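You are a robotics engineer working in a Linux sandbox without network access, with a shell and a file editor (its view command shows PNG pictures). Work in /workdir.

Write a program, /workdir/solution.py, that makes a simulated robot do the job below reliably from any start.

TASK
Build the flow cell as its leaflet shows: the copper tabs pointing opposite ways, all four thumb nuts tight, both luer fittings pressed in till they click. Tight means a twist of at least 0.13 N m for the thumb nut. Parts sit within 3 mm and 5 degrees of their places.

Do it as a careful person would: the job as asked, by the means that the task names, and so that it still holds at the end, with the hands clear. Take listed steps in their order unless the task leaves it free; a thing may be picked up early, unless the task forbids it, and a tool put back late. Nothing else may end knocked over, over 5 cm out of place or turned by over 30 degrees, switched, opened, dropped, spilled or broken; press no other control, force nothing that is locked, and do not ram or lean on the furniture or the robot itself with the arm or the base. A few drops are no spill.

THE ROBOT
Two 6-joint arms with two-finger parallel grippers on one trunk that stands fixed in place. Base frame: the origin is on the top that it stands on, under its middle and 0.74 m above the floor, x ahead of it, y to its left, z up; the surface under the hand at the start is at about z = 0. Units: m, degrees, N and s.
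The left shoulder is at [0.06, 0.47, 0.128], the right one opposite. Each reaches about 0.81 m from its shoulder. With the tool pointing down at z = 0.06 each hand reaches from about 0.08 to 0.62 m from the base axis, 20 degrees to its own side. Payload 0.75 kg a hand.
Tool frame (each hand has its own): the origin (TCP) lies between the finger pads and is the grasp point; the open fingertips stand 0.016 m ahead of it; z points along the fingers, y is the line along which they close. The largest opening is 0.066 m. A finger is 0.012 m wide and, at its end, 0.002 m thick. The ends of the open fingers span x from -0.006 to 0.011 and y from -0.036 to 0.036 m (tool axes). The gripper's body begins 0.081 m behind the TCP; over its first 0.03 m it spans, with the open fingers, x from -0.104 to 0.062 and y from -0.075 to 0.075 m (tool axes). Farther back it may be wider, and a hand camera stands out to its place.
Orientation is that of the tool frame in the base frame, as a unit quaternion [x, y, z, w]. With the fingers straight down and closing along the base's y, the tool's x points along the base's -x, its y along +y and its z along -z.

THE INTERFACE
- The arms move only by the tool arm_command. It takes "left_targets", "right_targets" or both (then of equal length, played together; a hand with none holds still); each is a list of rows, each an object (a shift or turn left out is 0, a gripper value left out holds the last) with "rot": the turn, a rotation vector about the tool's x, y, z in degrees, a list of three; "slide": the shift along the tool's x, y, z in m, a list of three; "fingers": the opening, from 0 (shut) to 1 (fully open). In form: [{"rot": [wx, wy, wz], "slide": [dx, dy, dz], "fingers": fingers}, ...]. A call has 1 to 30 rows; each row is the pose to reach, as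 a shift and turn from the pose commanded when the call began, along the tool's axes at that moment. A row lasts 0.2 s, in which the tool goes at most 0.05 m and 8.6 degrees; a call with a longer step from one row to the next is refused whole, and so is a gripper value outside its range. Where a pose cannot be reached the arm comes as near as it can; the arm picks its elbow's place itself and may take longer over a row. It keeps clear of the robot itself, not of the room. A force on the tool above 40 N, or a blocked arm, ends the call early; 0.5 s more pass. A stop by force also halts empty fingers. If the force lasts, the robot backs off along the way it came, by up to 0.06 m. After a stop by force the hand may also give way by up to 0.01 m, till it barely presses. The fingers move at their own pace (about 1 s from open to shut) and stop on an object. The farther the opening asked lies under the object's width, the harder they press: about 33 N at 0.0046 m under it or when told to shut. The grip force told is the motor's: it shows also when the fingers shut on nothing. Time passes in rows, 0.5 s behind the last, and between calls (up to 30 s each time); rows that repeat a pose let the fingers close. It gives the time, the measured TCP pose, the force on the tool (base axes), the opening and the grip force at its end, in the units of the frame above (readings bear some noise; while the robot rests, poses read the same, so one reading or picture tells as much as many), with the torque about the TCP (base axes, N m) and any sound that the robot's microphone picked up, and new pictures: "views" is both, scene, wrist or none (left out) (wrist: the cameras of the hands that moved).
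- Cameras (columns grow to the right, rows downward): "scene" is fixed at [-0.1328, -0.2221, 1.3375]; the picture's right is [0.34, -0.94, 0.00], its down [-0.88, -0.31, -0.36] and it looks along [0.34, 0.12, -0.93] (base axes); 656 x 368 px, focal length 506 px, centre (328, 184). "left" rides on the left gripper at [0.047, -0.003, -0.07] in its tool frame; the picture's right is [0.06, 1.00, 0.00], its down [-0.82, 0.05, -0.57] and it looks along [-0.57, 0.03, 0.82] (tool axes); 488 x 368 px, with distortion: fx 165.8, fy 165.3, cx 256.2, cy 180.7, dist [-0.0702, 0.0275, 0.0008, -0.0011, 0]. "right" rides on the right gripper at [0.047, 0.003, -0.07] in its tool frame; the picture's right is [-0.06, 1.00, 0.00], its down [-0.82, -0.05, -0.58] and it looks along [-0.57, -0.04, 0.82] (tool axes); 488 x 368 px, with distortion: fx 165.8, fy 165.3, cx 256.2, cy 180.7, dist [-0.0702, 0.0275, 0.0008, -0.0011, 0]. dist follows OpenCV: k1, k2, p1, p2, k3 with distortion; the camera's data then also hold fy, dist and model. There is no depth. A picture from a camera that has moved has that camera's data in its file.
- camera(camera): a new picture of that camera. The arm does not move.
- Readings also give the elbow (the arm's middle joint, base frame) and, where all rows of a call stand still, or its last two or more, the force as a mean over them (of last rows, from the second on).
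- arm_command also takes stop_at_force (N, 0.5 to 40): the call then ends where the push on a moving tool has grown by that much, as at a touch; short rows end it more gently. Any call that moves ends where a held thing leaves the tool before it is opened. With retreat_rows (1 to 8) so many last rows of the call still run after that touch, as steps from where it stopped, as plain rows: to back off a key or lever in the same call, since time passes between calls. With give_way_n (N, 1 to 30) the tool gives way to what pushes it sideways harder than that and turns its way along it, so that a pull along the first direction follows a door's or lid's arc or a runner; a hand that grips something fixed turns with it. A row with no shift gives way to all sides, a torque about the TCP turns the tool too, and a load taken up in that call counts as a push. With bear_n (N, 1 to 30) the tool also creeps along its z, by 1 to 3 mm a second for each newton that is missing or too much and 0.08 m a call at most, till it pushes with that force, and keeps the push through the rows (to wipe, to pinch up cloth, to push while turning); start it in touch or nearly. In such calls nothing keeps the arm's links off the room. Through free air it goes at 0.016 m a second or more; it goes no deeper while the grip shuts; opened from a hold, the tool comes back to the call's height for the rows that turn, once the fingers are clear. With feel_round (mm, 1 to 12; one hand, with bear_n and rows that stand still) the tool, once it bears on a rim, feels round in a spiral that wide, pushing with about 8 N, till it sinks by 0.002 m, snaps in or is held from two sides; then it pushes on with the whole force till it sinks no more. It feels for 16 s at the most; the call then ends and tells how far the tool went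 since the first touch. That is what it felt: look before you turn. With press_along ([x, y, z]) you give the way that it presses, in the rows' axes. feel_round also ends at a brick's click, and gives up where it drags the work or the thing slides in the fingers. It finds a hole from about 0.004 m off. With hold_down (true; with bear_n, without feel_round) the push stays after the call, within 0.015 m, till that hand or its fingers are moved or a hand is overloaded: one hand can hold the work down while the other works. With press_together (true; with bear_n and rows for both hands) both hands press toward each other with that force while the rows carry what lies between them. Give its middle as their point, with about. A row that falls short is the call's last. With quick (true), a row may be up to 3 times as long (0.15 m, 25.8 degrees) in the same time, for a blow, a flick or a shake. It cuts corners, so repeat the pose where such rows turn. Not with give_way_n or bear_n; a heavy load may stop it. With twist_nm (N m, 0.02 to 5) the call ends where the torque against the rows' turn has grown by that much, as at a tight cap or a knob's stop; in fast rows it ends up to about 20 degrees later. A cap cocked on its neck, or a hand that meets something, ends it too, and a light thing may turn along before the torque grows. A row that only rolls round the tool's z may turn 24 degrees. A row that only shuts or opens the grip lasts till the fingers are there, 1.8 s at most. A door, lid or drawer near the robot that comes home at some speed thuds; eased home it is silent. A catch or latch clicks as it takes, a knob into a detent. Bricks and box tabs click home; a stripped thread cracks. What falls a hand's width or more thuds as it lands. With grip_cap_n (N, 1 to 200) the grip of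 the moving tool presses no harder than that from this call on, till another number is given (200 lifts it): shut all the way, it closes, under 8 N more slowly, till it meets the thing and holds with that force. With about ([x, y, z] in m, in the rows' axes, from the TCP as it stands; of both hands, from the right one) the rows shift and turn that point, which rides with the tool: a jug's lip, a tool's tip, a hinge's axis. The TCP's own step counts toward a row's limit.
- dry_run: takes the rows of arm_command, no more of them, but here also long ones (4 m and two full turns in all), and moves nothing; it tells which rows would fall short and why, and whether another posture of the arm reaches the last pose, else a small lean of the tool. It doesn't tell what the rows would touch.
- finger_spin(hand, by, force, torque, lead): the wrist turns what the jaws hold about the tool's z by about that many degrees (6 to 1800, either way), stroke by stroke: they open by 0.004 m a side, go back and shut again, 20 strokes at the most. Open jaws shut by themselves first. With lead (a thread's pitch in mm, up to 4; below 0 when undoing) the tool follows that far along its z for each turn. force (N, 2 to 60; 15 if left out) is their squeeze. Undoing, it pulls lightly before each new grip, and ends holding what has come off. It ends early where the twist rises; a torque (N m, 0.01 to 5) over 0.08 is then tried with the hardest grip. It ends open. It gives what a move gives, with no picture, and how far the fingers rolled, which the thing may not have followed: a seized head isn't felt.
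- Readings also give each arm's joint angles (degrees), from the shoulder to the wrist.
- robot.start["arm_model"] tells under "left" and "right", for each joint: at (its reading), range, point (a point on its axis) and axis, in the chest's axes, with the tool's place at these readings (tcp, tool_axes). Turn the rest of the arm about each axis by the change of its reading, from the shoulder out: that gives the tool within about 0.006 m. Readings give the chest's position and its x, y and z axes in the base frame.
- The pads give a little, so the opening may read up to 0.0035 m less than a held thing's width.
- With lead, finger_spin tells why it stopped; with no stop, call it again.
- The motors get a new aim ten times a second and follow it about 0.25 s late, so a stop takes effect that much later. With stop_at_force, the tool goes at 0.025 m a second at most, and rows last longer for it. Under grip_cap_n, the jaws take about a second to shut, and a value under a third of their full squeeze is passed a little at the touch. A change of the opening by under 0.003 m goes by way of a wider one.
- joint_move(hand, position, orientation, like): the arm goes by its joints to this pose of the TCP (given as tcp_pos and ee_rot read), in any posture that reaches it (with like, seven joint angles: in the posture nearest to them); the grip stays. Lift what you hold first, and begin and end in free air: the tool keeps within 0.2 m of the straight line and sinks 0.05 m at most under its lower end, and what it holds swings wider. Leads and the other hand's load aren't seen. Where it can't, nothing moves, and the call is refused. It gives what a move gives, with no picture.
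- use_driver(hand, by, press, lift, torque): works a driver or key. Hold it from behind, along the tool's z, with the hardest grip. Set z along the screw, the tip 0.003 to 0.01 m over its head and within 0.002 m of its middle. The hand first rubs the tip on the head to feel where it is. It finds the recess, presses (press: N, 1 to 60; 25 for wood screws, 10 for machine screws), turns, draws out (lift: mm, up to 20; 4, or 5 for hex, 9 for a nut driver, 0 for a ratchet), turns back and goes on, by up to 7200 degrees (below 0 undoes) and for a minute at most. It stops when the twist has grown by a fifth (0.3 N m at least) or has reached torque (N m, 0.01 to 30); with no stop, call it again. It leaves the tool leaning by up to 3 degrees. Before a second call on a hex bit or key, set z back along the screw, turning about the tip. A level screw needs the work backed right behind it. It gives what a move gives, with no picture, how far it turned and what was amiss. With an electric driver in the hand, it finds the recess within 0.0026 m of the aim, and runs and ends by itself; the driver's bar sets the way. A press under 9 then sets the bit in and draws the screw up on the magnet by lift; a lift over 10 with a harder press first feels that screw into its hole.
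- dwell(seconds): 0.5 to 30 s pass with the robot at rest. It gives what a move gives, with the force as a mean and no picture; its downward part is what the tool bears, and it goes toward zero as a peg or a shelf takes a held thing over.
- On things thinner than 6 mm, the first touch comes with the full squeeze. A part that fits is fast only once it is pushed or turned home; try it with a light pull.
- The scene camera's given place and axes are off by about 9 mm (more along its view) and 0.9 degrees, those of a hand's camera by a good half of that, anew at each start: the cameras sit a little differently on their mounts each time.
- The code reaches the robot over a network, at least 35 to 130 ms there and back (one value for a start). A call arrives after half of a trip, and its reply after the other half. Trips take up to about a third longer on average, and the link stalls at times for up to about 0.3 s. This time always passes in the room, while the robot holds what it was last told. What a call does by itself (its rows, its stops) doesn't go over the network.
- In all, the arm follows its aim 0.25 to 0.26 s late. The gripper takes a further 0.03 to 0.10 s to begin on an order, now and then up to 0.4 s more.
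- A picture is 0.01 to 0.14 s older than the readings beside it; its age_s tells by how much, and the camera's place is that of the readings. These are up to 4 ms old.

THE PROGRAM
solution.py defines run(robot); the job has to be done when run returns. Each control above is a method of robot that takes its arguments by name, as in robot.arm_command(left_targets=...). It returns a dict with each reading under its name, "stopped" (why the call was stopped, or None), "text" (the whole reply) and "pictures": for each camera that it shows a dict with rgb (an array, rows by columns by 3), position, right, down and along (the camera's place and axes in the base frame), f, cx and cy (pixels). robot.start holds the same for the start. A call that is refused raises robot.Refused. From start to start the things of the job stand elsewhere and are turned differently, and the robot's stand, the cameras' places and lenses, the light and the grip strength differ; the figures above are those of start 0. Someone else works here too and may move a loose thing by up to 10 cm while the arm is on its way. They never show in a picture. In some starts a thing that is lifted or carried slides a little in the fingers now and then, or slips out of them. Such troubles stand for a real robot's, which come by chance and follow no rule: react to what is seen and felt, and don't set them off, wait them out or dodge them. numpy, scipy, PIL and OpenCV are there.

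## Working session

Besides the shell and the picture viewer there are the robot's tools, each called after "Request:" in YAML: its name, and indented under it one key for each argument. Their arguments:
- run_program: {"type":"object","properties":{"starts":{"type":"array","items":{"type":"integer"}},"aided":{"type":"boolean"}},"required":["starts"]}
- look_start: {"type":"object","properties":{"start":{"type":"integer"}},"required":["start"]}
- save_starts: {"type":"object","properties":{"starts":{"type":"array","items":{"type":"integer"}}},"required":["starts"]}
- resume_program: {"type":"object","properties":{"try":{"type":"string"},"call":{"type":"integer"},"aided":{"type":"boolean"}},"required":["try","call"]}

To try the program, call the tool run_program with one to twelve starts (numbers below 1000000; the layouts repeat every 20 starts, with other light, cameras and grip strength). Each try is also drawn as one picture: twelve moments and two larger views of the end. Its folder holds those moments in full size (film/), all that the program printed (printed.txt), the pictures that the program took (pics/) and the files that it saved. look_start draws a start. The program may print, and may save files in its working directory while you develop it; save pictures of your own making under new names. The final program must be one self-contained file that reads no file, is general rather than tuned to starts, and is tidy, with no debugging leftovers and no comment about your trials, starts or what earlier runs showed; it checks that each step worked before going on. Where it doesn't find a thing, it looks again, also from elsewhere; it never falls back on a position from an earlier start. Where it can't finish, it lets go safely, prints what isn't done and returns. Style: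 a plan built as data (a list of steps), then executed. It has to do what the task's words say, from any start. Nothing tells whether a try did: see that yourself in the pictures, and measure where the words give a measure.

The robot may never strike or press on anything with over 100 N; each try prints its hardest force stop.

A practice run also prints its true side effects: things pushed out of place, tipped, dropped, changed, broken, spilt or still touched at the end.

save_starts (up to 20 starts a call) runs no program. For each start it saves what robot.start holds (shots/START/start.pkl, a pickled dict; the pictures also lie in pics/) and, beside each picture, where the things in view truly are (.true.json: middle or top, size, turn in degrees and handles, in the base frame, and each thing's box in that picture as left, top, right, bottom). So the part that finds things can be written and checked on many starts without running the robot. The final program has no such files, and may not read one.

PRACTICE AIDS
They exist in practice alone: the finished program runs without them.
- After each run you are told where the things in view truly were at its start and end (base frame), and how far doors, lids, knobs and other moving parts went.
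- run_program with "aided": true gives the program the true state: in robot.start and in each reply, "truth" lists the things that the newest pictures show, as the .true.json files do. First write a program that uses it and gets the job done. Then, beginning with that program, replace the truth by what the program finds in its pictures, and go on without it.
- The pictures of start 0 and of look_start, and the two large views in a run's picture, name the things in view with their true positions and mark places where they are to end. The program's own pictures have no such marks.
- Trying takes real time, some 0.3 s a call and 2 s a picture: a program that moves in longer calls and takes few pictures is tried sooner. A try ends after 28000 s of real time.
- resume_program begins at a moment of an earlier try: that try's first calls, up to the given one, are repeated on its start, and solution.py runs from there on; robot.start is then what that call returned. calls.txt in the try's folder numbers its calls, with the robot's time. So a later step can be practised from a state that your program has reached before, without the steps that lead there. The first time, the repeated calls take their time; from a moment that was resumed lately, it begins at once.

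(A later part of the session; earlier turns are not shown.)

```bash
cd /workdir && sed -n 1,275p src/f_skills.py
```

```text
# ---------------------------------------------------------------- skills

PAD = 3.5 * MM
BITE = {"felt": 3.5 * MM, "nut": 10 * MM, "luer": 18 * MM, "end plate": 10 * MM}
LOOSELY = spread_of((8, 8, 0.7), (0.3, 0.3, 4))
ASKEW = spread_of((1.5, 1.5, 3), (4, 4, 1.5))
STACKED = spread_of((1, 1, 0.5), (0.3, 0.3, 1))
TRUNK = [solid((0.05, 0.05), 0, 0.06), solid((0.035, 0.035), 0, 0.3)]
WORK_AREA = (0.31, -0.1), (0.33, 0.62)
LOOKOUTS = ((0.27, 40), (0.25, 80), (0.42, 55), (0.42, 15), (0.25, -5))
SNUG, TIGHT, TIGHT_ENOUGH = 0.1, 0.19, 0.16
STROKE = 270
TOUCH = 5


def bite(kind):
    """How far below a part's top the fingertips reach."""
    return BITE.get(kind, 9 * MM)


def grip_on(kind, turn, tilt):
    """A tool pose in a part's frame that holds the part between the fingertips."""
    tips = HEIGHT[kind] - bite(kind)
    off_axis = 0 if kind == "nut" else PAD
    return pointing_down((0, 0, tips + 3 * MM), turn, tilt) @ frame((-off_axis, 0, 3 * MM - FINGERTIP))


def opening_for(kind):
    return min(GRIP_WIDTH[kind] + 12 * MM, FULL_OPENING)


def awkwardness(arm, pose):
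    """How unfit a tool pose is for an arm, together with the pose above it."""
    turned = abs(wrap(heading(pose) - arm.chain.bearing(pose)))
    above = at_height(pose, max(pose[2, 3] + 0.03, 0.115))
    return max(arm.chain.strain(pose), arm.chain.strain(above)) ** 2 + turned / 600


@dataclass
class Choice:
    """Which arm takes which part, by which grip, to which seat in the cell's frame."""
    cost: float
    arm: Arm
    part: Part
    grip: np.ndarray
    seat: np.ndarray


class Builder:
    """Knows where the parts lie and carries out the steps."""

    def __init__(self, robot):
        self.robot = robot
        self.arms = [Arm(robot, side) for side in ("right", "left")]
        self.cell = self.choice = None
        self.loose, self.missed, self.dips = [], [], 0

    # ---- getting about

    def outlook(self, arm, radius, inward):
        """A pose high over the table, so far from the shoulder and so many degrees inward."""
        yaw = -inward * np.sign(arm.chain.shoulder[1])
        return level((*arm.chain.shoulder[:2], 0.25), yaw) @ pointing_down((radius, 0, 0))

    def park(self, arm):
        goal = self.outlook(arm, 0.25, 10)
        if apart(arm.pose, goal) > 0.03 or arm.pose[2, 3] < 0.2:
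            arm.travel(goal)

    def take_turn(self, arm):
        for other in self.arms:
            if other is not arm:
                self.park(other)

    # ---- searching

    def surveys(self):
        """Pictures of the table from one place after another, each with the area that it shows."""
        self.take_turn(None)
        yield View(self.robot.camera(camera="scene")["pictures"]["scene"]), *WORK_AREA
        for arm in self.arms:
            self.take_turn(arm)
            for radius, inward in LOOKOUTS:
                arm.travel(self.outlook(arm, radius, inward), FULL_OPENING)
                yield arm.look(), self.outlook(arm, radius + 0.08, inward)[:2, 3], 0.22

    def search(self, kind):
        """The loose parts of a kind. If none is known, it looks till it sees one."""
        surveys = self.surveys()
        while not any(part.kind == kind for part in self.loose):
            view, middle, span = next(surveys, (None,) * 3)
            if view is None:
                self.missed = []
                raise Trouble(f"no {kind} is to be seen")
            view.cover(self.cell.pose, self.cell.boxes(), 0.01)
            for part in view.recognise(kind, middle, span, 3 * MM):
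                part.score -= 0.2 * sum(other.kind == kind and apart(part.pose, other.pose) < 0.04
                                        for other in self.missed)
                log("   candidate", kind, round(part.score, 2), xyz(part.pose))  #dev
                if part.score > LEAST_SCORE + 0.05:
                    self.loose.append(part)
        return [part for part in self.loose if part.kind == kind]

    def spot(self, arm, part):
        """Looks for a loose part where it is thought to be and round about."""
        view = arm.look()
        view.cover(self.cell.pose, self.cell.boxes())
        arm.expect(LOOSELY)
        found = view.recognise(part.kind, part.pose[:2, 3], 0.15, 2.5 * MM)
        found.sort(key=lambda other: 2 * apart(other.pose, part.pose) - other.score)
        log("   spot", part.kind, xyz(part.pose), [(round(p.score, 2), xyz(p.pose)[[0, 1, 3]]) for p in found])  #dev
        return any(arm.behold(view, part, other.pose) for other in found)

    def vantages(self, arm, view, tool):
        """Poses near the given one, first those from which the cell shows best past fingers and load."""
        cell, options = self.cell, []
        rim = apply(cell.pose, np.vstack([rectangle(SLAB + 12 * MM, SLAB_TOP),
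                                          rectangle(PLATE + 8 * MM, cell.top())])[:, :3])
        for turn in (0, 40, -40, 80, -80):
            for x in (-0.12, -0.06, -0.03, 0, 0.03, 0.06, 0.1):
                for y in (0, 0.06, -0.06, 0.1, -0.1, 0.14, -0.14):
                    stand = level((*cell.pose[:2, 3], 0.16), heading(tool) + turn)
                    pose = stand @ pointing_down((x, y, 0), 0, 180 - lean(tool))
                    shown = view.shows(apply(inverse(pose @ arm.mount), rim)[None]).mean()
                    options.append((1.5 * np.hypot(x, y) + abs(turn) / 600 - shown, pose))
        taken = []
        for _, pose in sorted(options, key=lambda option: option[0]):
            if all(apart(pose, other) > 0.07 for other in taken):
                if arm.chain.strain(pose) < 0.9 and not self.crowding(pose):
                    taken.append(pose)
                    yield pose

    def sight_cell(self, arm, view):
        """Measures the cell where it is thought to be, or else round about."""
        cell = self.cell
        arm.expect(LOOSELY)
        ground = level((*cell.pose[:2, 3], 0), heading(cell.pose))
        if arm.behold(view, cell, ground, 0.75):
            return True
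        for _, pose in view.match(cell, ground, 0.16, 2 * MM, 3):
            turn = wrap(heading(pose) - heading(ground), 180)
            if arm.behold(view, cell, level(pose[:3, 3], heading(ground) + turn), 0.6):
                return True
        return False

    def find_cell(self, arm, tool):
        """Gets a plain sight of the cell with the tool held much as given; tells whether it did."""
        view = arm.look()
        near = apart(arm.pose, self.cell.pose) < 0.1 and arm.pose[2, 3] > CARRY_HEIGHT - 0.01
        if near and not arm.load and self.sight_cell(arm, view):
            return True
        for pose in islice(self.vantages(arm, view, tool), 4):
            arm.travel(pose)
            if self.sight_cell(arm, arm.look()):
                return True
        return False

    def come_over(self, arm, tool):
        """Measures the cell anew and brings the tool to a pose in its frame, high over it."""
        if not self.find_cell(arm, self.cell.pose @ tool):
            raise Trouble("the base isn't where it was")
        arm.travel(self.cell.pose @ tool)
        self.watch(arm, self.cell)

    def watch(self, arm, target):
        """Measures the cell, or the topmost plate past the rods and what is on them."""
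        view = arm.look()
        if target is not self.cell:
            view.cover(self.cell.pose, self.cell.rods() + self.cell.fittings())
        arm.glimpse(view, target)

    def top_plate(self, arm):
        """Turns the arm's attention from the cell to its topmost plate."""
        plate = self.cell.plates()[-1]
        arm.expect(STACKED)
        return Part(plate.kind, self.cell.pose @ plate.pose)

    # ---- choosing

    def crowding(self, tool):
        """Zero if the hand's body is well clear of the trunk and the cell, one if it touches."""
        points = apply(tool, hand_points())
        tower, half = solid(PLATE, 0, ROD_TOP + 0.01)
        return ramp(min(gap(points, *box) for box in [*TRUNK, (self.cell.pose @ tower, half)]), 0.02, 0)

    def choose(self, part, place, ways, yaws):
        """The best way to bring a part to a place on the cell.

        The tool may arrive turned by any of the ways, and the part by any of the yaws.
        """
        options = []
        turns = range(0, 360, 30 if part.kind in ROUND else 180)
        for tilt in (0, 10, 20, 28, 35):
            grips = {turn: grip_on(part.kind, turn, tilt) for turn in turns}
            crowded = {turn: 2 * self.crowding(part.pose @ grips[turn]) for turn in turns}
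            for arm in self.arms:
                taking = {turn: awkwardness(arm, part.pose @ grips[turn]) + crowded[turn] for turn in turns}
                giving = {way: awkwardness(arm, self.cell.pose @ level(place, way) @ grips[0]) for way in ways}
                options += [Choice(taking[turn] + giving[way] + tilt / 50 - 4 * part.score,
                                   arm, part, grips[turn], level(place, way - turn))
                            for turn in turns for way in ways if not yaws or (way - turn) % 360 in yaws]
        return min(options, key=lambda option: option.cost)

    # ---- handling

    def fetch(self, kind, place, ways=(0, 180), yaws=()):
        """Brings a part over its place on the cell, and returns the arm and the part's seat."""
        if not any(arm.load for arm in self.arms):
            self.choice = self.approach(kind, place, ways, yaws)
            self.pick(self.choice.arm, self.choice.part, self.choice.grip)
        arm, seat = self.choice.arm, self.choice.seat
        self.come_over(arm, at_height(seat, ROD_TOP + 0.025) @ inverse(arm.hold))
        return arm, seat

    def approach(self, kind, place, ways, yaws):
        """Goes over a part of a kind with the arm that suits it, and returns how to take it."""
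        spotted = None
        for _ in range(8):
            choice = min((self.choose(part, place, ways, yaws) for part in self.search(kind)),
                         key=lambda choice: choice.cost)
            arm, part = choice.arm, choice.part
            log("CHOICE", kind, arm.side, round(choice.cost + 4 * part.score, 2), "tilt", round(180 - lean(choice.grip)), xyz(part.pose), "call", self.robot.n)  #dev
            if spotted == (arm, part):
                return choice
            self.take_turn(arm)
            for back in (0.02, 0.09):
                tool = at_height(part.pose @ choice.grip, CARRY_HEIGHT + 0.005)
                arm.travel(level(tool[:3, 3], heading(tool)) @ frame((-back, 0, 0))
                           @ pointing_down((0, 0, 0), 0, 180 - lean(tool)), FULL_OPENING)
                if self.spot(arm, part):
                    spotted, part.score = (arm, part), 1.5
                    break
            else:
                self.loose.remove(part)
                self.missed.append(part)
        raise Trouble(f"no {kind} stays in sight")

    def pick(self, arm, part, grip):
        clear = HEIGHT[part.kind] - (grip @ (PAD, 0, FINGERTIP, 1))[2] + 8 * MM
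        above = raised(part.pose, clear + 0.02) @ grip
        if abs(wrap(heading(above) - heading(arm.pose))) > 20 or apart(above, arm.pose) > 0.05:
            arm.travel(at_height(above, CARRY_HEIGHT))
        arm.glide(above, opening=opening_for(part.kind))
        for _ in range(3):
            if not arm.behold(arm.look(), part, part.pose):
                raise Trouble(f"the {part.kind} doesn't show from near by")
            way = apart(arm.pose, part.pose @ grip)
            arm.settle(raised(part.pose, clear) @ grip, 1.3 * MM, 5)
            if way < 6 * MM:
                break
        arm.glide(part.pose @ grip, 0.005, stop_at_force=15)
        log("   at grip", show(inverse(part.pose @ grip) @ arm.pose), arm.push)  #dev
        if arm.pose[2, 3] > (part.pose @ grip)[2, 3] + 4 * MM:
            raise Trouble(f"the fingers met something above the {part.kind}")
        if not self.close_on(arm, part.kind):
            arm.fingers(opening_for(part.kind))
            raise Trouble(f"the fingers didn't get hold of the {part.kind}")
        arm.load, arm.hold = part, inverse(arm.pose) @ part.pose
        arm.hold[1, 3] = 0
        self.loose.remove(part)
        self.dips = 0
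        arm.glide(raised(arm.pose, 0.04), 0.008)

    def close_on(self, arm, kind):
        """Shuts the fingers, and tells whether they stopped at the width of the part."""
        arm.fingers(0)
        log("   width", arm.opening, arm.reply[arm.side + "_grip_force"])  #dev
        return abs(arm.opening - GRIP_WIDTH[kind] + 1 * MM) < 3 * MM

    def measure(self, arm, target, place):
        """The load's pose in the frame of a place on the target, from a new picture."""
        self.watch(arm, target)
        miss = inverse(target.pose @ place) @ arm.pose @ arm.hold
        log("   miss", show(miss), arm.reply[arm.side + "_wrist_force"])  #dev
```

```bash
cd /workdir && sed -n 276,530p src/f_skills.py; cat src/g_plan.py; ls src dev
```

```text
        return miss

    def align(self, arm, target, place, tolerance=0.9 * MM):
        """Holds the load at a place on the target, as the camera sees the two."""
        for _ in range(4):
            arm.settle(target.pose @ place @ inverse(arm.hold), tolerance, 4)
            miss = self.measure(arm, target, place)
            if np.hypot(*miss[:2, 3]) < tolerance + 0.3 * MM and lean(miss) < 2:
                if abs(heading(miss)) < 1 or arm.load.kind in ROUND:
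                    return

    def dip(self, arm, target, mouth, aside, depth):
        """Lowers the load gently at a mouth, a pose in the target's frame; tells where it got to."""
        goal = target.pose @ mouth @ frame((*aside, 0)) @ inverse(arm.hold)
        arm.run_up(raised(goal, 1 * MM), depth + 1 * MM)
        arm.sink(goal[2, 3] - depth, TOUCH)
        log("   dip", self.dips, aside * 1000)  #dev
        return self.measure(arm, target, mouth)

    def insert(self, arm, target, mouth, depth, enough):
        """Dips the load into a mouth till it sinks in far enough.

        Each dip makes up for where the earlier ones came down, and after some it feels round.
        """
        lead = np.zeros(2)
        for _ in range(8):
            radius = min(0.5 * MM * np.sqrt(max(self.dips - 1, 0)), 2.2 * MM)
            around = radius * np.array([np.cos(2.4 * self.dips), np.sin(2.4 * self.dips)])
            miss = self.dip(arm, target, mouth, lead + around, depth)
            if miss[2, 3] < -enough and lean(miss) < 4:
                return
            self.dips += 1
            lead -= 0.4 * (miss[:2, 3] - around)
            if miss[2, 3] < -2 * MM:
                arm.glide(raised(arm.pose, 5 * MM - miss[2, 3]), 0.006, free=False)
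        raise Trouble(f"the {arm.load.kind} won't go in")

    def let_go(self, arm, seat):
        part, arm.load = arm.load, None
        arm.fingers(opening_for(part.kind))
        self.cell.fitted.append(Part(part.kind, seat))
        arm.glide(at_height(arm.pose, CARRY_HEIGHT), 0.015)

    def put_back(self):
        """Sets a load down where it was taken from."""
        for arm in self.arms:
            if arm.load:
                part, goal = arm.load, arm.load.pose @ inverse(arm.hold)
                arm.travel(raised(goal, 0.02))
                arm.settle(raised(goal, 5 * MM), 1.5 * MM, 3)
                arm.glide(goal, 0.003)
                arm.load = None
                arm.fingers(opening_for(part.kind))
                self.loose.append(part)

    def lies_flat(self, arm):
        """Whether the topmost plate is seen to lie at its seat."""
        cell, view = self.cell, arm.look()
        plate = cell.plates()[-1]
        view.cover(cell.pose, cell.rods())
        seat = inverse(view.pose) @ cell.pose @ plate.pose
        fit = view.grope(seat, plate.edges, ASKEW)
        miss = inverse(seat) @ fit.pose
        log("   CHECK", plate.kind, round(fit.support, 2), round(fit.shown, 2), show(miss))  #dev
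        near_truth(self.robot, self.cell.pose, plate.kind)  #dev
        return fit.support > 0.65 and lean(miss) < 2 and np.linalg.norm(miss[:3, 3]) < 3.5 * MM

    def pat(self, arm, opening, rub=False):
        """Presses the fingertips on the part laid last; tells how far above its place they stop."""
        part = self.cell.fitted[-1]
        goal = raised(self.cell.pose @ part.pose @ self.choice.grip, bite(part.kind))
        arm.fingers(opening)
        arm.glide(raised(goal, 0.022), 0.012)
        arm.settle(raised(goal, 0.014), 1.2 * MM, 3)
        arm.sink(goal[2, 3] - 6 * MM, TOUCH + 2)
        if rub:
            angles = np.arange(1, 25) * np.pi / 6
            shifts = 4 * MM * np.sin(angles / 4)[:, None] * np.c_[np.cos(angles), np.sin(angles), 0 * angles]
            arm.send([frame(shift) @ arm.aim for shift in shifts])
            arm.sink(goal[2, 3] - 6 * MM, TOUCH + 2)
        height = arm.pose[2, 3] - goal[2, 3]
        log("   pat", opening, rub, (inverse(self.cell.pose) @ arm.pose)[:3, 3] * 1000 - (inverse(self.cell.pose) @ goal)[:3, 3] * 1000, arm.push)  #dev
        arm.glide(raised(arm.pose, 0.015), 0.008, free=False)
        return height

    def straddle(self, rod):
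        """Brings open, upright fingers round the nut on a rod, with the wrist rolled back."""
        cell = self.cell
        grip = level((*RODS[rod], cell.top())) @ grip_on("nut", 0, 0)

        arm = min(self.arms, key=lambda arm: arm.chain.strain(arm.upright((cell.pose @ grip)[:3, 3]))
                  + 0.3 * (apart(arm.pose, cell.pose) > 0.1))

        def tool():
            return arm.upright((cell.pose @ grip)[:3, 3], -STROKE / 2)

        self.take_turn(arm)
        if abs(arm.opening - opening_for("nut")) > 2 * MM:
            arm.fingers(opening_for("nut"))
        self.come_over(arm, inverse(cell.pose) @ at_height(tool(), CARRY_HEIGHT))
        for _ in range(2):
            arm.settle(at_height(tool(), ROD_TOP + 0.014 + FINGERTIP), 1.3 * MM, 4)
            self.watch(arm, cell)
            if apart(arm.pose, tool()) < 1.6 * MM:
                break
        arm.glide(tool(), 0.005, stop_at_force=15)
        log("   straddle", arm.side, rod, round(arm.rolled), (inverse(cell.pose @ grip) @ arm.pose)[:3, 3] * 1000, round(lean(arm.pose), 1))  #dev
        if np.linalg.norm(arm.pose[:3, 3] - tool()[:3, 3]) > 5 * MM:
            self.leave_nut(arm)
            raise Trouble("the fingers didn't get round the nut")
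        return arm

    def leave_nut(self, arm):
        arm.fingers(opening_for("nut"))
        arm.glide(at_height(arm.pose, CARRY_HEIGHT), 0.015)

    # ---- steps

    def calibrate(self, side):
        """Parks an arm and finds out how its camera sits."""
        arm = next(arm for arm in self.arms if arm.side == side)
        self.park(arm)
        views = []
        for opening in (FULL_OPENING, 0.03):
            arm.fingers(opening)
            views.append((View(self.robot.camera(camera=side)["pictures"][side]), arm.opening))
        if not arm.find_mount(views):
            arm.travel(self.outlook(arm, 0.3, 30))
            raise Trouble(f"the {side} camera doesn't show its fingers")
        log("mount", show(arm.mount))  #dev

    def locate(self, kind):
        """Finds the base."""
        for view, middle, span in self.surveys():
            cell = Cell(kind, level((*middle, 0)))
            for score, cell.pose in view.match(cell, cell.pose, span, 3 * MM, 2):
                log("   candidate", kind, round(score, 2), xyz(cell.pose))  #dev
                self.cell = cell
                arm = min(self.arms, key=lambda arm: np.linalg.norm(arm.chain.wrist(pointing_down(cell.pose[:3, 3]))))
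                self.take_turn(arm)
                if score > LEAST_SCORE - 0.05 and self.find_cell(arm, arm.upright(cell.pose[:3, 3])):
                    return
        raise Trouble("the base isn't to be seen")

    def stack(self, kind):
        """Threads a plate onto the four rods; a second copper plate with its tab the other way."""
        cell = self.cell
        yaws = [round(heading(plate.pose) + 180) % 360 for plate in cell.plates() if plate.kind == kind == "copper"]
        arm, seat = self.fetch(kind, (0, 0, cell.top()), yaws=yaws)
        self.align(arm, cell, at_height(seat, ROD_TOP + 5 * MM))
        self.insert(arm, cell, at_height(seat, ROD_TOP), 9 * MM, 5.5 * MM)
        tips = apply(inverse(arm.hold), [(PAD + x, 0, FINGERTIP) for x in (-5 * MM, 5 * MM)])[:, 2].min()
        arm.glide(cell.pose @ raised(seat, max(-tips, 0) + 0.5 * MM) @ inverse(arm.hold), 0.007, free=False)
        log("   down", show(inverse(cell.pose @ seat) @ arm.pose @ arm.hold), arm.reply[arm.side + "_wrist_force"])  #dev
        self.let_go(arm, seat)

    def bed_down(self, kind):
        """Sees that the plate lies flat on the stack, and presses it down if it doesn't."""
        arm = self.choice.arm
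        if not self.lies_flat(arm):
            height = self.pat(arm, 48 * MM)
            arm.glide(at_height(arm.pose, CARRY_HEIGHT), 0.015, opening=FULL_OPENING)
            if not self.lies_flat(arm) and height > 3 * MM:
                raise Trouble(f"the {kind} hangs on the rods")

    def inlay(self, kind):
        """Sets the felt into the window of the topmost frame, whose height it feels first."""
        plate = self.cell.plates()[-1]
        arm, seat = self.fetch(kind, plate.pose[:3, 3])
        window, mouth = self.top_plate(arm), raised(inverse(plate.pose) @ seat, HEIGHT[plate.kind])
        arm.glide(window.pose @ raised(mouth, 0.025) @ inverse(arm.hold))
        self.watch(arm, window)
        self.align(arm, window, raised(mouth, 6 * MM))
        rim = self.dip(arm, window, mouth, np.array([0, 5 * MM]), 5 * MM)[2, 3]
        self.insert(arm, window, raised(mouth, np.clip(rim, -3 * MM, 3 * MM)), 4.5 * MM, 1.7 * MM)
        self.let_go(arm, seat)

    def tuck_in(self, kind):
        """Feels that the felt is flush with its frame, and rubs it in if it isn't."""
        arm = self.choice.arm
        rim = self.pat(arm, 42 * MM)
        flush = any(self.pat(arm, 12 * MM, rub) < rim + 1.5 * MM for rub in (False, True, True))
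        arm.glide(at_height(arm.pose, CARRY_HEIGHT), 0.015)
        arm.look(); near_truth(self.robot, self.cell.pose, kind)  #dev
        if not flush:
            raise Trouble("the felt stands out of the frame")

    def put_on(self, rod):
        """Sets a nut on a rod."""
        cell = self.cell
        arm, seat = self.fetch("nut", (*RODS[rod], cell.top()), range(0, 360, 30))
        self.align(arm, cell, at_height(seat, ROD_TOP + 5 * MM))
        self.insert(arm, cell, at_height(seat, ROD_TOP), 7 * MM, 4 * MM)
        self.let_go(arm, at_height(seat, ROD_TOP - 8 * MM))

    def run_down(self, rod):
        """Spins the nut down, stroke by stroke, till it is snug."""
        arm, nut = self.straddle(rod), self.cell.fitted[-1]
        for stroke in range(14):
            if not self.close_on(arm, "nut"):
                self.leave_nut(arm)
                self.cell.fitted.pop()
                raise Missing("there is no nut on the rod")
            place = arm.pose  #dev
            free = arm.roll(STROKE / 2 - arm.rolled, twist_nm=SNUG)
            log("   stroke", stroke, round(arm.rolled), "T", round(arm.torque, 2), "w", arm.opening, (arm.pose[:3, 3] - place[:3, 3]) * 1000, (inverse(self.cell.pose) @ arm.pose)[:3, 3] * 1000)  #dev
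            if not free:
                nut.pose = at_height(nut.pose, self.cell.top())
                self.leave_nut(arm)
                return
            arm.fingers(opening_for("nut"))
            arm.roll(-STROKE / 2 - arm.rolled)
        self.leave_nut(arm)
        raise Trouble("the nut turns without coming down")

    def tighten(self, rod):
        """Turns a nut on in small steps till its torque, less the wrist's friction, is reached.

        Fingers that slip on the nut wander off it, which ends the turn too.
        """
        arm = self.straddle(rod)
        idle = np.mean([arm.wring() for _ in range(5)])
        if not self.close_on(arm, "nut"):
            self.leave_nut(arm)
            raise Trouble("the fingers didn't get hold of the nut")
        place, twists = arm.pose, [0, 0]
        while arm.rolled < STROKE / 2 and apart(arm.pose, place) < 2 * MM and np.mean(twists[-3:]) < TIGHT:
            twists.append(arm.wring() - idle)
        log("   tighten", rod, round(idle * 100), np.round(np.array(twists) * 100).astype(int), round(apart(arm.pose, place) * 1000, 1), arm.opening)  #dev
        self.leave_nut(arm)
        arm.look(); near_truth(self.robot, self.cell.pose, "nut")  #dev
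        if sorted(twists)[-2] < TIGHT_ENOUGH:
            raise Trouble("the nut isn't tight yet")

    def press_in(self, port):
        """Pushes a luer fitting into a port of the end plate till it clicks."""
        plate = self.cell.plates()[-1]
        arm, seat = self.fetch("luer", (*PORTS[port], self.cell.top()))
        lid, mouth = self.top_plate(arm), inverse(plate.pose) @ seat
        arm.glide(lid.pose @ raised(mouth, 0.015) @ inverse(arm.hold))
        self.watch(arm, lid)
        self.align(arm, lid, raised(mouth, 5 * MM))
        arm.sounds = ""
        self.insert(arm, lid, mouth, 6.5 * MM, 3.5 * MM)
        for _ in range(14):
            if "snap" in arm.sounds or arm.push > arm.idle + 21:
                break
            arm.send([raised(arm.aim, -depth * MM) for depth in (1, 2, 2)])
            log("   press", show(inverse(lid.pose @ mouth) @ arm.pose @ arm.hold), arm.push, arm.sounds)  #dev
        if "snap" not in arm.sounds:
            raise Trouble("the luer didn't click")
        self.let_go(arm, raised(seat, -LUER_STEM))
        arm.look(); near_truth(self.robot, self.cell.pose, "luer")  #dev



# ---------------------------------------------------------------- the plan

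def layers(*kinds):
    return [(action, kind) for kind in kinds for action in ("stack", "bed_down")]


PLAN = [
    ("calibrate", "right"),
    ("calibrate", "left"),
    ("locate", "cell"),
    *layers("copper", "graphite", "gasket", "frame", "membrane", "frame"),
    ("inlay", "felt"),
    ("tuck_in", "felt"),
    *layers("gasket", "graphite", "copper", "end plate"),
    *[(action, rod) for rod in range(len(RODS)) for action in ("put_on", "run_down")],
    *[("tighten", rod) for rod in range(len(RODS))],
    *[("press_in", port) for port in range(len(PORTS))],
]
ATTEMPTS = 6


def carry_out(builder, steps):
    """Does the steps in turn, trying again where one goes wrong; returns those not done."""
    done, failures = 0, [0] * len(steps)
    done, steps = resume_steps(builder, steps)  #dev
    while done < len(steps) and failures[done] < ATTEMPTS:
        action, what = steps[done]
        try:
            if failures[done] % 3 == 2:
                builder.put_back()
            log("STEP", action, what, "attempt", failures[done], "call", builder.robot.n)  #dev
            getattr(builder, action)(what)
            done += 1
            save(builder, done)  #dev
        except (Trouble, builder.robot.Refused) as trouble:
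            print(f"{action} {what}: {trouble}")
            failures[done] += 1
            done -= isinstance(trouble, Missing)
            log("TROUBLE", action, what, trouble); trouble_hook(builder, done)  #dev
    return steps[done:]


def run(robot):
    robot = Recorder(robot)  #dev
    builder = Builder(robot)
    left = carry_out(builder, PLAN)
    try:
        builder.put_back()
    except Dropped as trouble:
        print(trouble)
    builder.take_turn(None)
    print("Not done: " + ", ".join(f"{action} {what}" for action, what in left) if left
          else "The flow cell is built.")
    end_hook(builder)  #dev
dev:
build.py
c1.py
c10.py
c11.py
c12.py
c2.py
c3.py
c4.py
c5.py
c6.py
c7.py
c8.py
c9.py
e1.py
e10.py
e11.py
e12.py
e2.py
e2lib.py
e3.py
e4.py
e5.py
e6.py
e7.py
e8.py
e9.py
ed.py
f2.py
fits.py
k1.py
k2.py
kin0.py
l1.py
m1.py
m2.py
m3.py
m4.py
m5.py
m6.py
m7.py
m8.py
mont.py
q1.py
q3.py
r1.py
r2.py
r3.py
rec.py
replay.py
scn.py
steps.py
t1.py
t2.py
t3.py
t4.py
tp.py
tr.sh
util.py
vis0.py
xarm.py
xbase.py
xlib.py
zoom.py

src:
a_head.py
b_shapes.py
c_view.py
d_arm.py
f_skills.py
g_plan.py
```

```bash
cd /workdir; cat dev/build.py dev/replay.py dev/ed.py
```

```text
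import sys,glob
code=''.join(open(f).read() for f in sorted(glob.glob('/workdir/src/*.py')))
if sys.argv[1:]==['final']:
    code=''.join(l for l in code.splitlines(True) if not l.rstrip().endswith('#dev'))
else:
    code=code.replace('builder = Builder(robot)','builder = resumed(robot) if RESUME else Builder(robot)')
    code+=''.join(open('/workdir/dev/'+n).read() if n.endswith('.py') else n+'\n' for n in ['rec.py']+sys.argv[1:])
open('/workdir/solution.py','w').write(code); compile(code,'solution.py','exec'); print(len(code.splitlines()),'lines')
"""replay(run, hook): runs the run's own solution.py against its logged replies; hook(m) may patch the module first."""
from util import *
import types, tempfile
class End(BaseException): pass
class Robot:
    class Refused(Exception): pass
    def __init__(s, run, last):
        s.L = load(run); s.start = dec(s.L[0][2]); s.i = 0; s.last = last
    def __getattr__(s, name):
        def f(**kw):
            s.i += 1
            if s.i >= len(s.L) or s.i > s.last: raise End
            n, k, r = s.L[s.i]
            if n != name: print("diverged at", s.i, n, name); raise End
            return dec(r)
        return f
def replay(run, hook, last=10**9, first=0):
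    os.chdir(tempfile.mkdtemp(dir='/tmp'))
    m = types.ModuleType('sol'); sys.modules['sol'] = m
    exec(compile(open(f'/workdir/runs/{run}/solution.py').read(), 'sol', 'exec'), m.__dict__)
    m.save = lambda *a: None; m.View.fit = m._fit
    robot = Robot(run, last); m.R = robot
    m.Recorder.dump = lambda *a: None
    if first:
        import glob
        n = max(int(f.split('state')[1][:-4]) for f in glob.glob(f'/workdir/runs/{run}/state*.pkl') if int(f.split('state')[1][:-4]) <= first)
        m.RESUME = (run, n); robot.i = n
    hook(m)
    try: m.run(robot)
    except End: pass
    return m
def edit(p, *pairs):
    p='/workdir/src/'+p; s=open(p).read()
    for a,b in pairs:
        assert s.count(a)==1,(p,a,s.count(a))
        s=s.replace(a,b)
    open(p,'w').write(s)
def swap(p, start, end, new):
    p='/workdir/src/'+p; s=open(p).read(); assert s.count(start)==1,(start,s.count(start)); a=s.index(start); b=s.index(end,a+1) if end else len(s)
    open(p,'w').write(s[:a]+new+s[b:])
```

```bash
cd /workdir && cat dev/rec.py dev/util.py dev/r1.py dev/r2.py dev/zoom.py dev/f2.py dev/tr.sh dev/steps.py dev/q1.py; ls runs | tail -15; cat dev/t4.py
```

```text
# ---- dev only
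import pickle, sys, time
np.set_printoptions(precision=1, suppress=True, linewidth=200)
LOG = open("trace.txt", "w")
FITS = open("fits.pkl", "wb")
def log(*a): print(*a, file=LOG, flush=True)
def show(T):
    x = untwist(T); return np.r_[x[:3] * 1000, np.degrees(x[3:])].round(1)
def xyz(T): return np.r_[T[:3, 3] * 1000, heading(T), lean(T)].round(1)
T0, SPENT = time.time(), {}
_fit, _init = View.fit, View.__init__
def _init2(s, picture):
    _init(s, picture); s.tag = picture.get("tag")
def _fit2(s, pose, shape, spread, *a, **k):
    f = _fit(s, pose, shape, spread, *a, **k)
    E = shape(inverse(f.pose)[:3, 3]); E = E[s.shows(apply(f.pose, E[None, :, :3]))[0] & (E[:, 6] > 0)]
    pickle.dump((s.tag, getattr(getattr(shape, "__self__", None), "kind", "other"), pose, f.pose, E.astype("f4"), f.support, 100 * f.shown), FITS); FITS.flush()
    return f
View.fit, View.__init__ = _fit2, _init2
class Recorder:
    def __init__(s, robot):
        s.robot, s.start, s.Refused, s.calls = robot, robot.start, robot.Refused, []
        s.file = open("log.pkl", "wb"); s.n = s.base = s._c = s.clock = 0; s.truth = robot.start.get("truth")
        s.dump("start", {}, robot.start)
    def dump(s, name, kw, r):
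        for c, p in (r.get("pictures") or {}).items(): p["tag"] = (s.n, c)
        r = dict(r, n=s.n)
        if r.get("pictures"):
            r["pictures"] = {c: {**p, "rgb": cv2.imencode(".png", np.asarray(p["rgb"]))[1].tobytes()} for c, p in r["pictures"].items()}
        pickle.dump((name, kw, r), s.file); s.file.flush()
    def __getattr__(s, name):
        def f(**kw):
            t = time.time(); r = getattr(s.robot, name)(**kw); e = SPENT.setdefault(name, [0, 0]); e[0] += 1; e[1] += time.time() - t; s.n += 1; s.dump(name, kw, r); s.clock = r.get("clock", getattr(s, "_c", 0)); s._c = s.clock
            if r.get("truth"): s.truth = r["truth"]
            extra = [l for l in r["text"].split("\n") if l and not l.startswith(("left_", "right_", "chest", "clock", "pictures", "left joints", "right joints", "truth", "stops so far"))]
            if name == "camera": log("   #", s.n, "camera", kw["camera"])
            elif r.get("stopped") or extra: log("   #", s.n, name, "|".join(extra)[:600])
            return r
        return f
KIND = {"copper collector": "copper", "graphite electrode": "graphite", "flow frame": "frame", "membrane plate": "membrane", "carbon felt block": "felt", "thumb nut": "nut", "cell base": "cell", "luer fitting": "luer"}
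def things(tr): return tr["things"] if isinstance(tr, dict) else tr
def truth_parts(tr):
    out = []
    for t in things(tr):
        k = KIND.get(t["name"], t["name"]); T = level((*t["centre"][:2], t["foot_top_z"][0]), t["yaw"])
        if k == "copper": T = T @ frame((-0.01, 0, 0))
        out.append(Cell(k, T) if k == "cell" else Part(k, T))
    return out
def near_truth(robot, T, kind=None, r=0.07):
    for t in things(robot.truth or []):
        if np.hypot(*(np.array(t["centre"][:2]) - T[:2, 3])) < r and (kind is None or KIND.get(t["name"], t["name"]) in (kind, "cell")): log("      truth", t["name"], t["centre"], t["yaw"], t["tilt"], t["foot_top_z"])
def _enc(o, memo):
    if isinstance(o, (Recorder, View)): return ("@", None, type(o).__name__, None)
    if type(o).__name__ in ("Part", "Cell", "Arm", "Chain", "Builder", "Choice"):
        if id(o) in memo: return ("@", id(o), None, None)
        memo.add(id(o)); return ("@", id(o), type(o).__name__, _enc({k: v for k, v in o.__dict__.items() if k != "reply"}, memo))
    if isinstance(o, dict): return ("@d", [(_enc(k, memo), _enc(v, memo)) for k, v in o.items()])
    if isinstance(o, (list, tuple)): return ("@l" if isinstance(o, list) else "@t", [_enc(x, memo) for x in o])
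    return o
def _dec(o, memo, robot):
    if not isinstance(o, tuple): return o
    if o[0] == "@d": return dict((_dec(k, memo, robot), _dec(v, memo, robot)) for k, v in o[1])
    if o[0] in ("@l", "@t"): return (list if o[0] == "@l" else tuple)(_dec(x, memo, robot) for x in o[1])
    if o[1] is None: return robot if o[2] == "Recorder" else None
    if o[2] is None: return memo[o[1]]
    c = globals()[o[2]]; x = memo[o[1]] = c.__new__(c); x.__dict__.update(_dec(o[3], memo, robot)); return x
def save(b, done=0):
    n = b.robot.n
    pickle.dump((_enc(b, set()), done), open(f"state{n}.pkl", "wb"))
    log("SAVED", n, "clock", b.robot.clock, "real", round(time.time() - T0), "cpu", round(time.process_time()), {k: (v[0], round(v[1])) for k, v in SPENT.items()})
def restore(robot, run, call):
    e, done = pickle.load(open(f"/workdir/runs/{run}/state{call}.pkl", "rb")); robot.n = call
    b = _dec(e, {}, robot); b.done = done
    for a in b.arms: a.reply = {"stopped": None, a.side + "_wrist_force": [0, 0, 0]}
    return b
RESUME = None
def resumed(robot):
    b = restore(robot, *RESUME[:2]); b.__dict__.setdefault("dips", 0)
    for a in b.arms: a.__dict__.setdefault("idle", 0.0)
    return b
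def resume_steps(b, steps):
    if not RESUME: return 0, steps
    done = steps.index(RESUME[3]) if len(RESUME) > 3 else b.done
    return done, steps[:done + (RESUME[2] if len(RESUME) > 2 else 99)]
def all_truth(b):
    for t in things(b.robot.truth or []): log("      truth", t["name"], t["centre"], t["yaw"], t["tilt"], t["foot_top_z"])
def trouble_hook(b, done):
    save(b, done)
    if b.robot.truth:
        b.robot.camera(camera="scene"); log("      truth:", [(KIND.get(t["name"], t["name"]), np.round(np.array(t["centre"]) * 1000).astype(int).tolist(), t["yaw"], t["tilt"]) for t in things(b.robot.truth) if t["foot_top_z"][0] < 0.02 or t["tilt"] > 2])
def end_hook(b):
    if b.robot.truth: b.robot.camera(camera="scene"); all_truth(b)
import pickle,cv2,numpy as np,os,sys
def load(run):
    out=[]
    with open(f'/workdir/runs/{run}/log.pkl','rb') as f:
        while True:
            try: n,kw,r=pickle.load(f)
            except EOFError: break
            out.append((n,kw,r))
    return out
def dec(r):
    if r.get('pictures'):
        r=dict(r); r['pictures']={c:{**p,'rgb':cv2.imdecode(np.frombuffer(p['rgb'],'u1'),1) if isinstance(p['rgb'],bytes) else p['rgb']} for c,p in r['pictures'].items()}
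    return r
def src(*names):
    import glob,types
    m=types.ModuleType('sol'); sys.modules['sol']=m
    code=''.join(open(f).read() for f in sorted(glob.glob('/workdir/src/*.py')))+''.join(open('/workdir/dev/'+n).read() for n in names)
    open('/workdir/tmp/sol.py','w').write(code); exec(compile(code,'/workdir/tmp/sol.py','exec'),m.__dict__); return m
def draw(v,items,S=500,pad=12,gamma=1,box=None):
    U=[v.pixels(E[:,:3]@T[:3,:3].T+T[:3,3]) for T,E in items]
    if box is None:
        A=np.vstack(U); x0,y0=np.maximum(A.min(0)-pad,0).astype(int); x1,y1=(A.max(0)+pad).astype(int)
    else: x0,y0,x1,y1=box
    c=v.rgb[y0:y1,x0:x1]
    if c.size==0: c=v.rgb; x0=y0=0
    c=((c/255.)**gamma*255).astype('u1'); S=S/max(c.shape[:2])
    im=cv2.resize(c,None,fx=S,fy=S,interpolation=cv2.INTER_CUBIC)
    for k,uv in enumerate(U):
        for u in np.clip(uv,-999,999): cv2.circle(im,tuple(np.round(((u-(x0,y0)+.5)*S-.5)*16).astype(int).tolist()),12,[(0,255,0),(0,0,255),(255,0,255),(0,255,255)][k%4],-1,cv2.LINE_AA,4)
    return im
def label(im,t): im=np.ascontiguousarray(im); cv2.putText(im,t,(3,13),0,.45,(255,255,0),1,cv2.LINE_AA); return im
def sheet(ims,out='/workdir/tmp/a.png',cols=3):
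    h=max(i.shape[0] for i in ims);w=max(i.shape[1] for i in ims); M=np.zeros((h*((len(ims)+cols-1)//cols),w*min(cols,len(ims)),3),'u1')
    for k,i in enumerate(ims): M[(k//cols)*h:(k//cols)*h+i.shape[0],(k%cols)*w:(k%cols)*w+i.shape[1]]=i
    cv2.imwrite(out,M[...,::-1])
def fits(run):
    F=[]; f=open(f'/workdir/runs/{run}/fits.pkl','rb')
    while True:
        try: F.append(pickle.load(f))
        except EOFError: return F
from replay import *
def hook(m):
    g=m.Arm.glimpse
    def glimpse(s,view,part):
        slope=s.sensitivity(part.pose); S=slope@s.doubt@slope.T; p=m.inverse(view.pose)@part.pose
        a=view.fit(p,part.edges,S,(3,2,2,1.5)); b=view.grope(p,part.edges,S+m.spread_of(2,0.5))
        print(m.R.i,s.side[0],part.kind,'sd',(np.sqrt(np.diag(S))*[1e3,1e3,1e3,57,57,57]).round(1),f'narrow {a.support:.2f}/{a.shown:.2f}',m.show(m.inverse(p)@a.pose),f'wide {b.support:.2f}/{b.shown:.2f}',m.show(m.inverse(p)@b.pose))
        g(s,view,part)
    m.Arm.glimpse=glimpse
replay(sys.argv[1],hook,int(sys.argv[3]),int(sys.argv[2]))
from replay import *
run=sys.argv[1]
import re
t=open(f'/workdir/runs/{run}/trace.txt').read(); first=int(re.search(r'STEP inlay felt attempt 0 call (\d+)',t)[1])
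def hook(m):
    g=m.Builder.measure
    def measure(s,arm,target,place):
        miss=g(s,arm,target,place)
        tr={x['name']:x for x in m.things(s.robot.truth)}; f=tr.get('carbon felt block')
        fr=[x for x in m.things(s.robot.truth) if x['name']=='flow frame']; fr=max(fr,key=lambda x:x['centre'][2])
        P=m.inverse(target.pose)@arm.pose; felt=P@arm.hold
        tip=(P@(m.PAD,0,m.FINGERTIP,1))[2]*1e3-8
        d=m.level((0,0,0),-m.heading(target.pose))[:2,:2]@(np.array(f['centre'][:2])-fr['centre'][:2]) if f else None
        print(m.R.i,'felt over rim',(felt[:3,3]*1e3-(0,0,8)).round(1),'tip over rim',round(tip,1),'F',arm.push,'true',f and (d*1e3,f['foot_top_z'],f['tilt']),fr['foot_top_z'])
        return miss
    m.Builder.measure=measure
    def stop(*a): raise End
    m.Builder.tuck_in=stop
replay(run,hook,first+int(sys.argv[2]),first)
from util import *
m=src()
run=sys.argv[1]; want=[int(x) for x in sys.argv[2].split(',')]; box=[int(x) for x in sys.argv[3].split(',')]
L={e[2].get('n',i):e for i,e in enumerate(load(run))}; F=fits(run); ims=[]
for n in want:
    for c,p in dec(L[n][2])['pictures'].items():
        v=m.View(p); d={}
        for e in F:
            if e[0]==(n,c) and len(e[4]) and (e[1] not in d or e[5]>d[e[1]][5]): d[e[1]]=e
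        ims.append(label(draw(v,[(e[3],e[4]) for e in d.values()],S=int(sys.argv[5]) if len(sys.argv)>5 else 760,box=box,gamma=.7),f'{n} '+' '.join(f'{e[1]} {e[5]:.2f}' for e in d.values())))
sheet(ims,cols=int(sys.argv[4]) if len(sys.argv)>4 else 2)
# f2.py run calls x0,y0,x1,y1 cols size : all best fits drawn in a fixed box
from util import *
m=src(); run=sys.argv[1]; want=set()
for a in sys.argv[2].split(','):
    a=a.split('-'); want|=set(range(int(a[0]),int(a[-1])+1))
box=tuple(map(int,sys.argv[3].split(','))); cols=int(sys.argv[4]); S=int(sys.argv[5])
L={e[2].get('n',i):e for i,e in enumerate(load(run))}; F={}
for e in fits(run):
    if e[0] and e[0][0] in want:
        d=F.setdefault(e[0],{})
        if e[1] not in d or e[5]>d[e[1]][5]: d[e[1]]=e
ims=[]
for n in sorted(want):
    if n not in L or not L[n][2].get('pictures'): continue
    for c,p in dec(L[n][2])['pictures'].items():
        v=m.View(p); es=[e for e in F.get((n,c),{}).values() if len(e[4])]
        ims.append(label(draw(v,[(e[3],e[4]) for e in es],S=S,box=box,gamma=.7),f'{n} '+' '.join(f'{e[1]} {e[5]:.2f}/{e[6]:.0f}' for e in es)))
sheet(ims,cols=cols)
#!/bin/bash
# tr.sh RUN [from-pattern] [n] : compact trace
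awk '/ camera /{n=$2; next} /^      ->|settle|SAVED/{next} /^   load/{l=" | load " $2 " " $3; next} /^   learn/{printf "%s learn %s %s %s %s%s\n", n,$2,$3,$4,$5,l; l=""; next} /NOT SEEN/{print n, $0 l; l=""; next} {print}' /workdir/runs/$1/trace.txt | tr -s ' ' | cut -c1-190
import sys,re
for run in sys.argv[1:]:
    out=[];cur=None
    for l in open(f'/workdir/runs/{run}/trace.txt'):
        if l.startswith('STEP'):
            w=l.split(); name=' '.join(w[1:w.index('attempt')])
            if cur and cur[0]==name: cur[2]+=1
            else: cur=[name,0,1,'']; out.append(cur)
        elif l.startswith('   dip'): cur[1]+=1
        elif l.startswith('   pat'): cur[1]+=1
        elif l.startswith('CHOICE'): w=l.split(); i=w.index('tilt'); cur[3]=w[i-2][0].upper()+w[i+1]
    print(run,' '.join(f"{n.replace('stack ','').replace('inlay ','').replace('put_on ','n').replace('press_in ','L').replace('bed_down ','bed:')[:8]}({c}):{d}"+(f"x{a}" if a>1 else '') for n,d,a,c in out if d or a>1))
from util import *
run=sys.argv[1]; a,b=map(int,sys.argv[2].split('-')); side=sys.argv[3] if len(sys.argv)>3 else 'right'
np.set_printoptions(precision=2,suppress=True,linewidth=200)
for n,kw,r in load(run):
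    if a<=r['n']<=b and n!='camera':
        print(r['n'],n,len(kw.get(side+'_targets',[])),np.array(r[side+'_tcp_pos'])*1e3,r[side+'_joint angles'],'F',r[side+'_wrist_force'],'T',r[side+'_torque'],'w',r[side+'_grip_width'],r[side+'_grip_force'],r.get('stopped'),r.get('heard'))
023_start38
023_start40
024_start1
025_start41
025_start43
025_start46
025_start47
025_start49
025_start50
025_start52
025_start54
025_start55
025_start56
025_start57
025_start59
from util import *
m=src(); np.set_printoptions(precision=1,suppress=True,linewidth=200)
def show(T):
    x = m.untwist(T); return np.r_[x[:3] * 1000, np.degrees(x[3:])].round(1)
run=sys.argv[1]; kind=sys.argv[2]
L=load(run); st=pickle.load(open(sorted(__import__('glob').glob(f'/workdir/runs/{run}/state*.pkl'))[-1],'rb'))
ims=[]; first=None; last=0
for e in fits(run):
    if e[1]!=kind or not e[0]: continue
    n,c=e[0]; a=[a for a in st['arms'] if a['side']==c][0]; mount=a['mount']
    hold=mount@e[2]
    if abs(hold[2,3])>0.03: continue
    if first is None or n>last+30: first=e[2]; print('new',n,show(hold))
    last=n
    v=m.View(dec(L[n][2])['pictures'][c])
    for o in m.finger_outlines(m.GRIP_WIDTH[kind]-.001): v.block_out(m.apply(m.inverse(mount),o))
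    p=m.Part(kind,None)
    f=v.fit(first,p.outline,m.spread_of(1.5,2)); g=v.fit(first,p.edges,m.spread_of(1.5,2))
    print(n,round(f.support,2),show(m.inverse(first)@f.pose),'| old',round(g.support,2),show(m.inverse(first)@g.pose), np.sqrt(np.diag(np.linalg.inv(f.information+np.linalg.inv(m.spread_of(1.5,2)))))*[1e3,1e3,1e3,57,57,57])
    E=p.outline(m.inverse(f.pose)[:3,3]); E=E[v.shows(m.apply(f.pose,E[None,:,:3]))[0]]
    ims.append(label(draw(v,[(f.pose,E)],S=400,gamma=.8),str(n)))
sheet(ims[:8],cols=4)
```

```bash
cd /workdir && for s in 49 41 43; do echo == $s; cat runs/025_start$s/printed.txt | head -30; done; bash dev/tr.sh 025_start49 | grep -n "STEP stack copper" 
```

```text
== 49
stack graphite: the graphite won't go in
stack gasket: the gasket won't go in
stack gasket: the gasket won't go in
stack gasket: the gasket won't go in
stack copper: no copper is to be seen
stack copper: no copper is to be seen
stack copper: no copper is to be seen
stack copper: no copper is to be seen
stack copper: no copper is to be seen
stack copper: no copper is to be seen
Not done: stack copper, bed_down copper, stack end plate, bed_down end plate, put_on 0, run_down 0, put_on 1, run_down 1, put_on 2, run_down 2, put_on 3, run_down 3, tighten 0, tighten 1, tighten 2, tighten 3, press_in 0, press_in 1
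== 41
inlay felt: the felt won't go in
inlay felt: the felt won't go in
inlay felt: the felt won't go in
inlay felt: the felt won't go in
inlay felt: the felt won't go in
stack gasket: the gasket won't go in
stack gasket: the gasket won't go in
stack end plate: the end plate slipped out of the fingers
put_on 0: the nut doesn't show from near by
put_on 3: the nut doesn't show from near by
put_on 3: the nut doesn't show from near by
put_on 3: no nut is to be seen
put_on 3: the nut doesn't show from near by
put_on 3: no nut is to be seen
tighten 0: the nut isn't tight yet
tighten 0: the nut isn't tight yet
The flow cell is built.
== 43
inlay felt: the felt won't go in
inlay felt: the felt won't go in
press_in 1: the luer doesn't show from near by
press_in 1: the luer doesn't show from near by
press_in 1: the luer slipped out of the fingers
press_in 1: no luer is to be seen
press_in 1: the luer didn't click
press_in 1: the luer doesn't show from near by
Not done: press_in 1
10:STEP stack copper attempt 0 call 14
404:STEP stack copper attempt 0 call 439
417:STEP stack copper attempt 1 call 473
432:STEP stack copper attempt 2 call 509
446:STEP stack copper attempt 3 call 545
461:STEP stack copper attempt 4 call 581
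476:STEP stack copper attempt 5 call 617
```

```bash
cd /workdir && bash dev/tr.sh 025_start49 | awk '/STEP stack copper attempt 0/{c++} c==2' | head -60 | cut -c1-230
```

```text
STEP stack copper attempt 0 call 439
CHOICE copper left 1.04 tilt 28 [274. 293. 15. 82.1 0. ] call 439
 spot copper [274. 293. 15. 82.1 0. ] []
 spot copper [274. 293. 15. 82.1 0. ] []
 candidate copper 0.54 [274. 293. 15. 82.1 0. ]
CHOICE copper left 1.04 tilt 28 [274. 293. 15. 82.1 0. ] call 445
 spot copper [274. 293. 15. 82.1 0. ] []
 spot copper [274. 293. 15. 82.1 0. ] []
 candidate copper 0.34 [274. 293. 15. 82.1 0. ]
 candidate copper 0.37 [250.3 266.2 15. 82.1 0. ]
 candidate copper 0.39 [249.5 265.2 15. 82.1 0. ]
TROUBLE stack copper no copper is to be seen
 truth: [('cell', [308, -45, 41], -176.0, 0), ('copper', [248, 279, 16], 83.0, 0), ('end plate', [336, 258, 20], -97.0, 0), ('nut', [184, -81, 8], -62.0, 0), ('nut', [430, -25, 8], 64.0, 0),
STEP stack copper attempt 1 call 473
 candidate copper 0.74 [274. 293. 15. 82.1 0. ]
CHOICE copper left 1.04 tilt 28 [274. 293. 15. 82.1 0. ] call 475
 spot copper [274. 293. 15. 82.1 0. ] []
 spot copper [274. 293. 15. 82.1 0. ] []
 candidate copper 0.54 [274. 293. 15. 82.1 0. ]
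CHOICE copper left 1.04 tilt 28 [274. 293. 15. 82.1 0. ] call 481
 spot copper [274. 293. 15. 82.1 0. ] []
 spot copper [274. 293. 15. 82.1 0. ] []
 candidate copper 0.34 [274. 293. 15. 82.1 0. ]
 candidate copper 0.38 [250.3 266.2 15. 82.1 0. ]
 candidate copper 0.39 [249.5 265.2 15. 82.1 0. ]
 candidate copper 0.06 [250.9 280. 15. 82.1 0. ]
TROUBLE stack copper no copper is to be seen
 truth: [('cell', [308, -45, 41], -176.0, 0), ('copper', [248, 279, 16], 83.0, 0), ('end plate', [336, 258, 20], -97.0, 0), ('nut', [184, -81, 8], -62.0, 0), ('nut', [430, -25, 8], 64.0, 0),
STEP stack copper attempt 2 call 509
 candidate copper 0.74 [274. 293. 15. 82.1 0. ]
CHOICE copper left 1.04 tilt 28 [274. 293. 15. 82.1 0. ] call 511
 spot copper [274. 293. 15. 82.1 0. ] []
 spot copper [274. 293. 15. 82.1 0. ] []
 candidate copper 0.54 [274. 293. 15. 82.1 0. ]
CHOICE copper left 1.04 tilt 28 [274. 293. 15. 82.1 0. ] call 517
 spot copper [274. 293. 15. 82.1 0. ] []
 spot copper [274. 293. 15. 82.1 0. ] []
 candidate copper 0.34 [274. 293. 15. 82.1 0. ]
 candidate copper 0.38 [250.3 266.2 15. 82.1 0. ]
 candidate copper 0.39 [249.5 265.2 15. 82.1 0. ]
TROUBLE stack copper no copper is to be seen
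 truth: [('cell', [308, -45, 41], -176.0, 0), ('copper', [248, 279, 16], 83.0, 0), ('end plate', [336, 258, 20], -97.0, 0), ('nut', [184, -81, 8], -62.0, 0), ('nut', [430, -25, 8], 64.0, 0),
STEP stack copper attempt 3 call 545
 candidate copper 0.74 [274. 293. 15. 82.1 0. ]
CHOICE copper left 1.04 tilt 28 [274. 293. 15. 82.1 0. ] call 547
 spot copper [274. 293. 15. 82.1 0. ] []
 spot copper [274. 293. 15. 82.1 0. ] []
 candidate copper 0.54 [274. 293. 15. 82.1 0. ]
CHOICE copper left 1.04 tilt 28 [274. 293. 15. 82.1 0. ] call 553
 spot copper [274. 293. 15. 82.1 0. ] []
 spot copper [274. 293. 15. 82.1 0. ] []
 candidate copper 0.34 [274. 293. 15. 82.1 0. ]
 candidate copper 0.38 [250.3 266.2 15. 82.1 0. ]
 candidate copper 0.39 [249.5 265.2 15. 82.1 0. ]
 candidate copper 0.05 [253.9 280. 15. 82.1 0. ]
TROUBLE stack copper no copper is to be seen
 truth: [('cell', [308, -45, 41], -176.0, 0), ('copper', [248, 279, 16], 83.0, 0), ('end plate', [336, 258, 20], -97.0, 0), ('nut', [184, -81, 8], -62.0, 0), ('nut', [430, -25, 8], 64.0, 0),
STEP stack copper attempt 4 call 581
 candidate copper 0.74 [274. 293. 15. 82.1 0. ]
CHOICE copper left 1.04 tilt 28 [274. 293. 15. 82.1 0. ] call 583
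```

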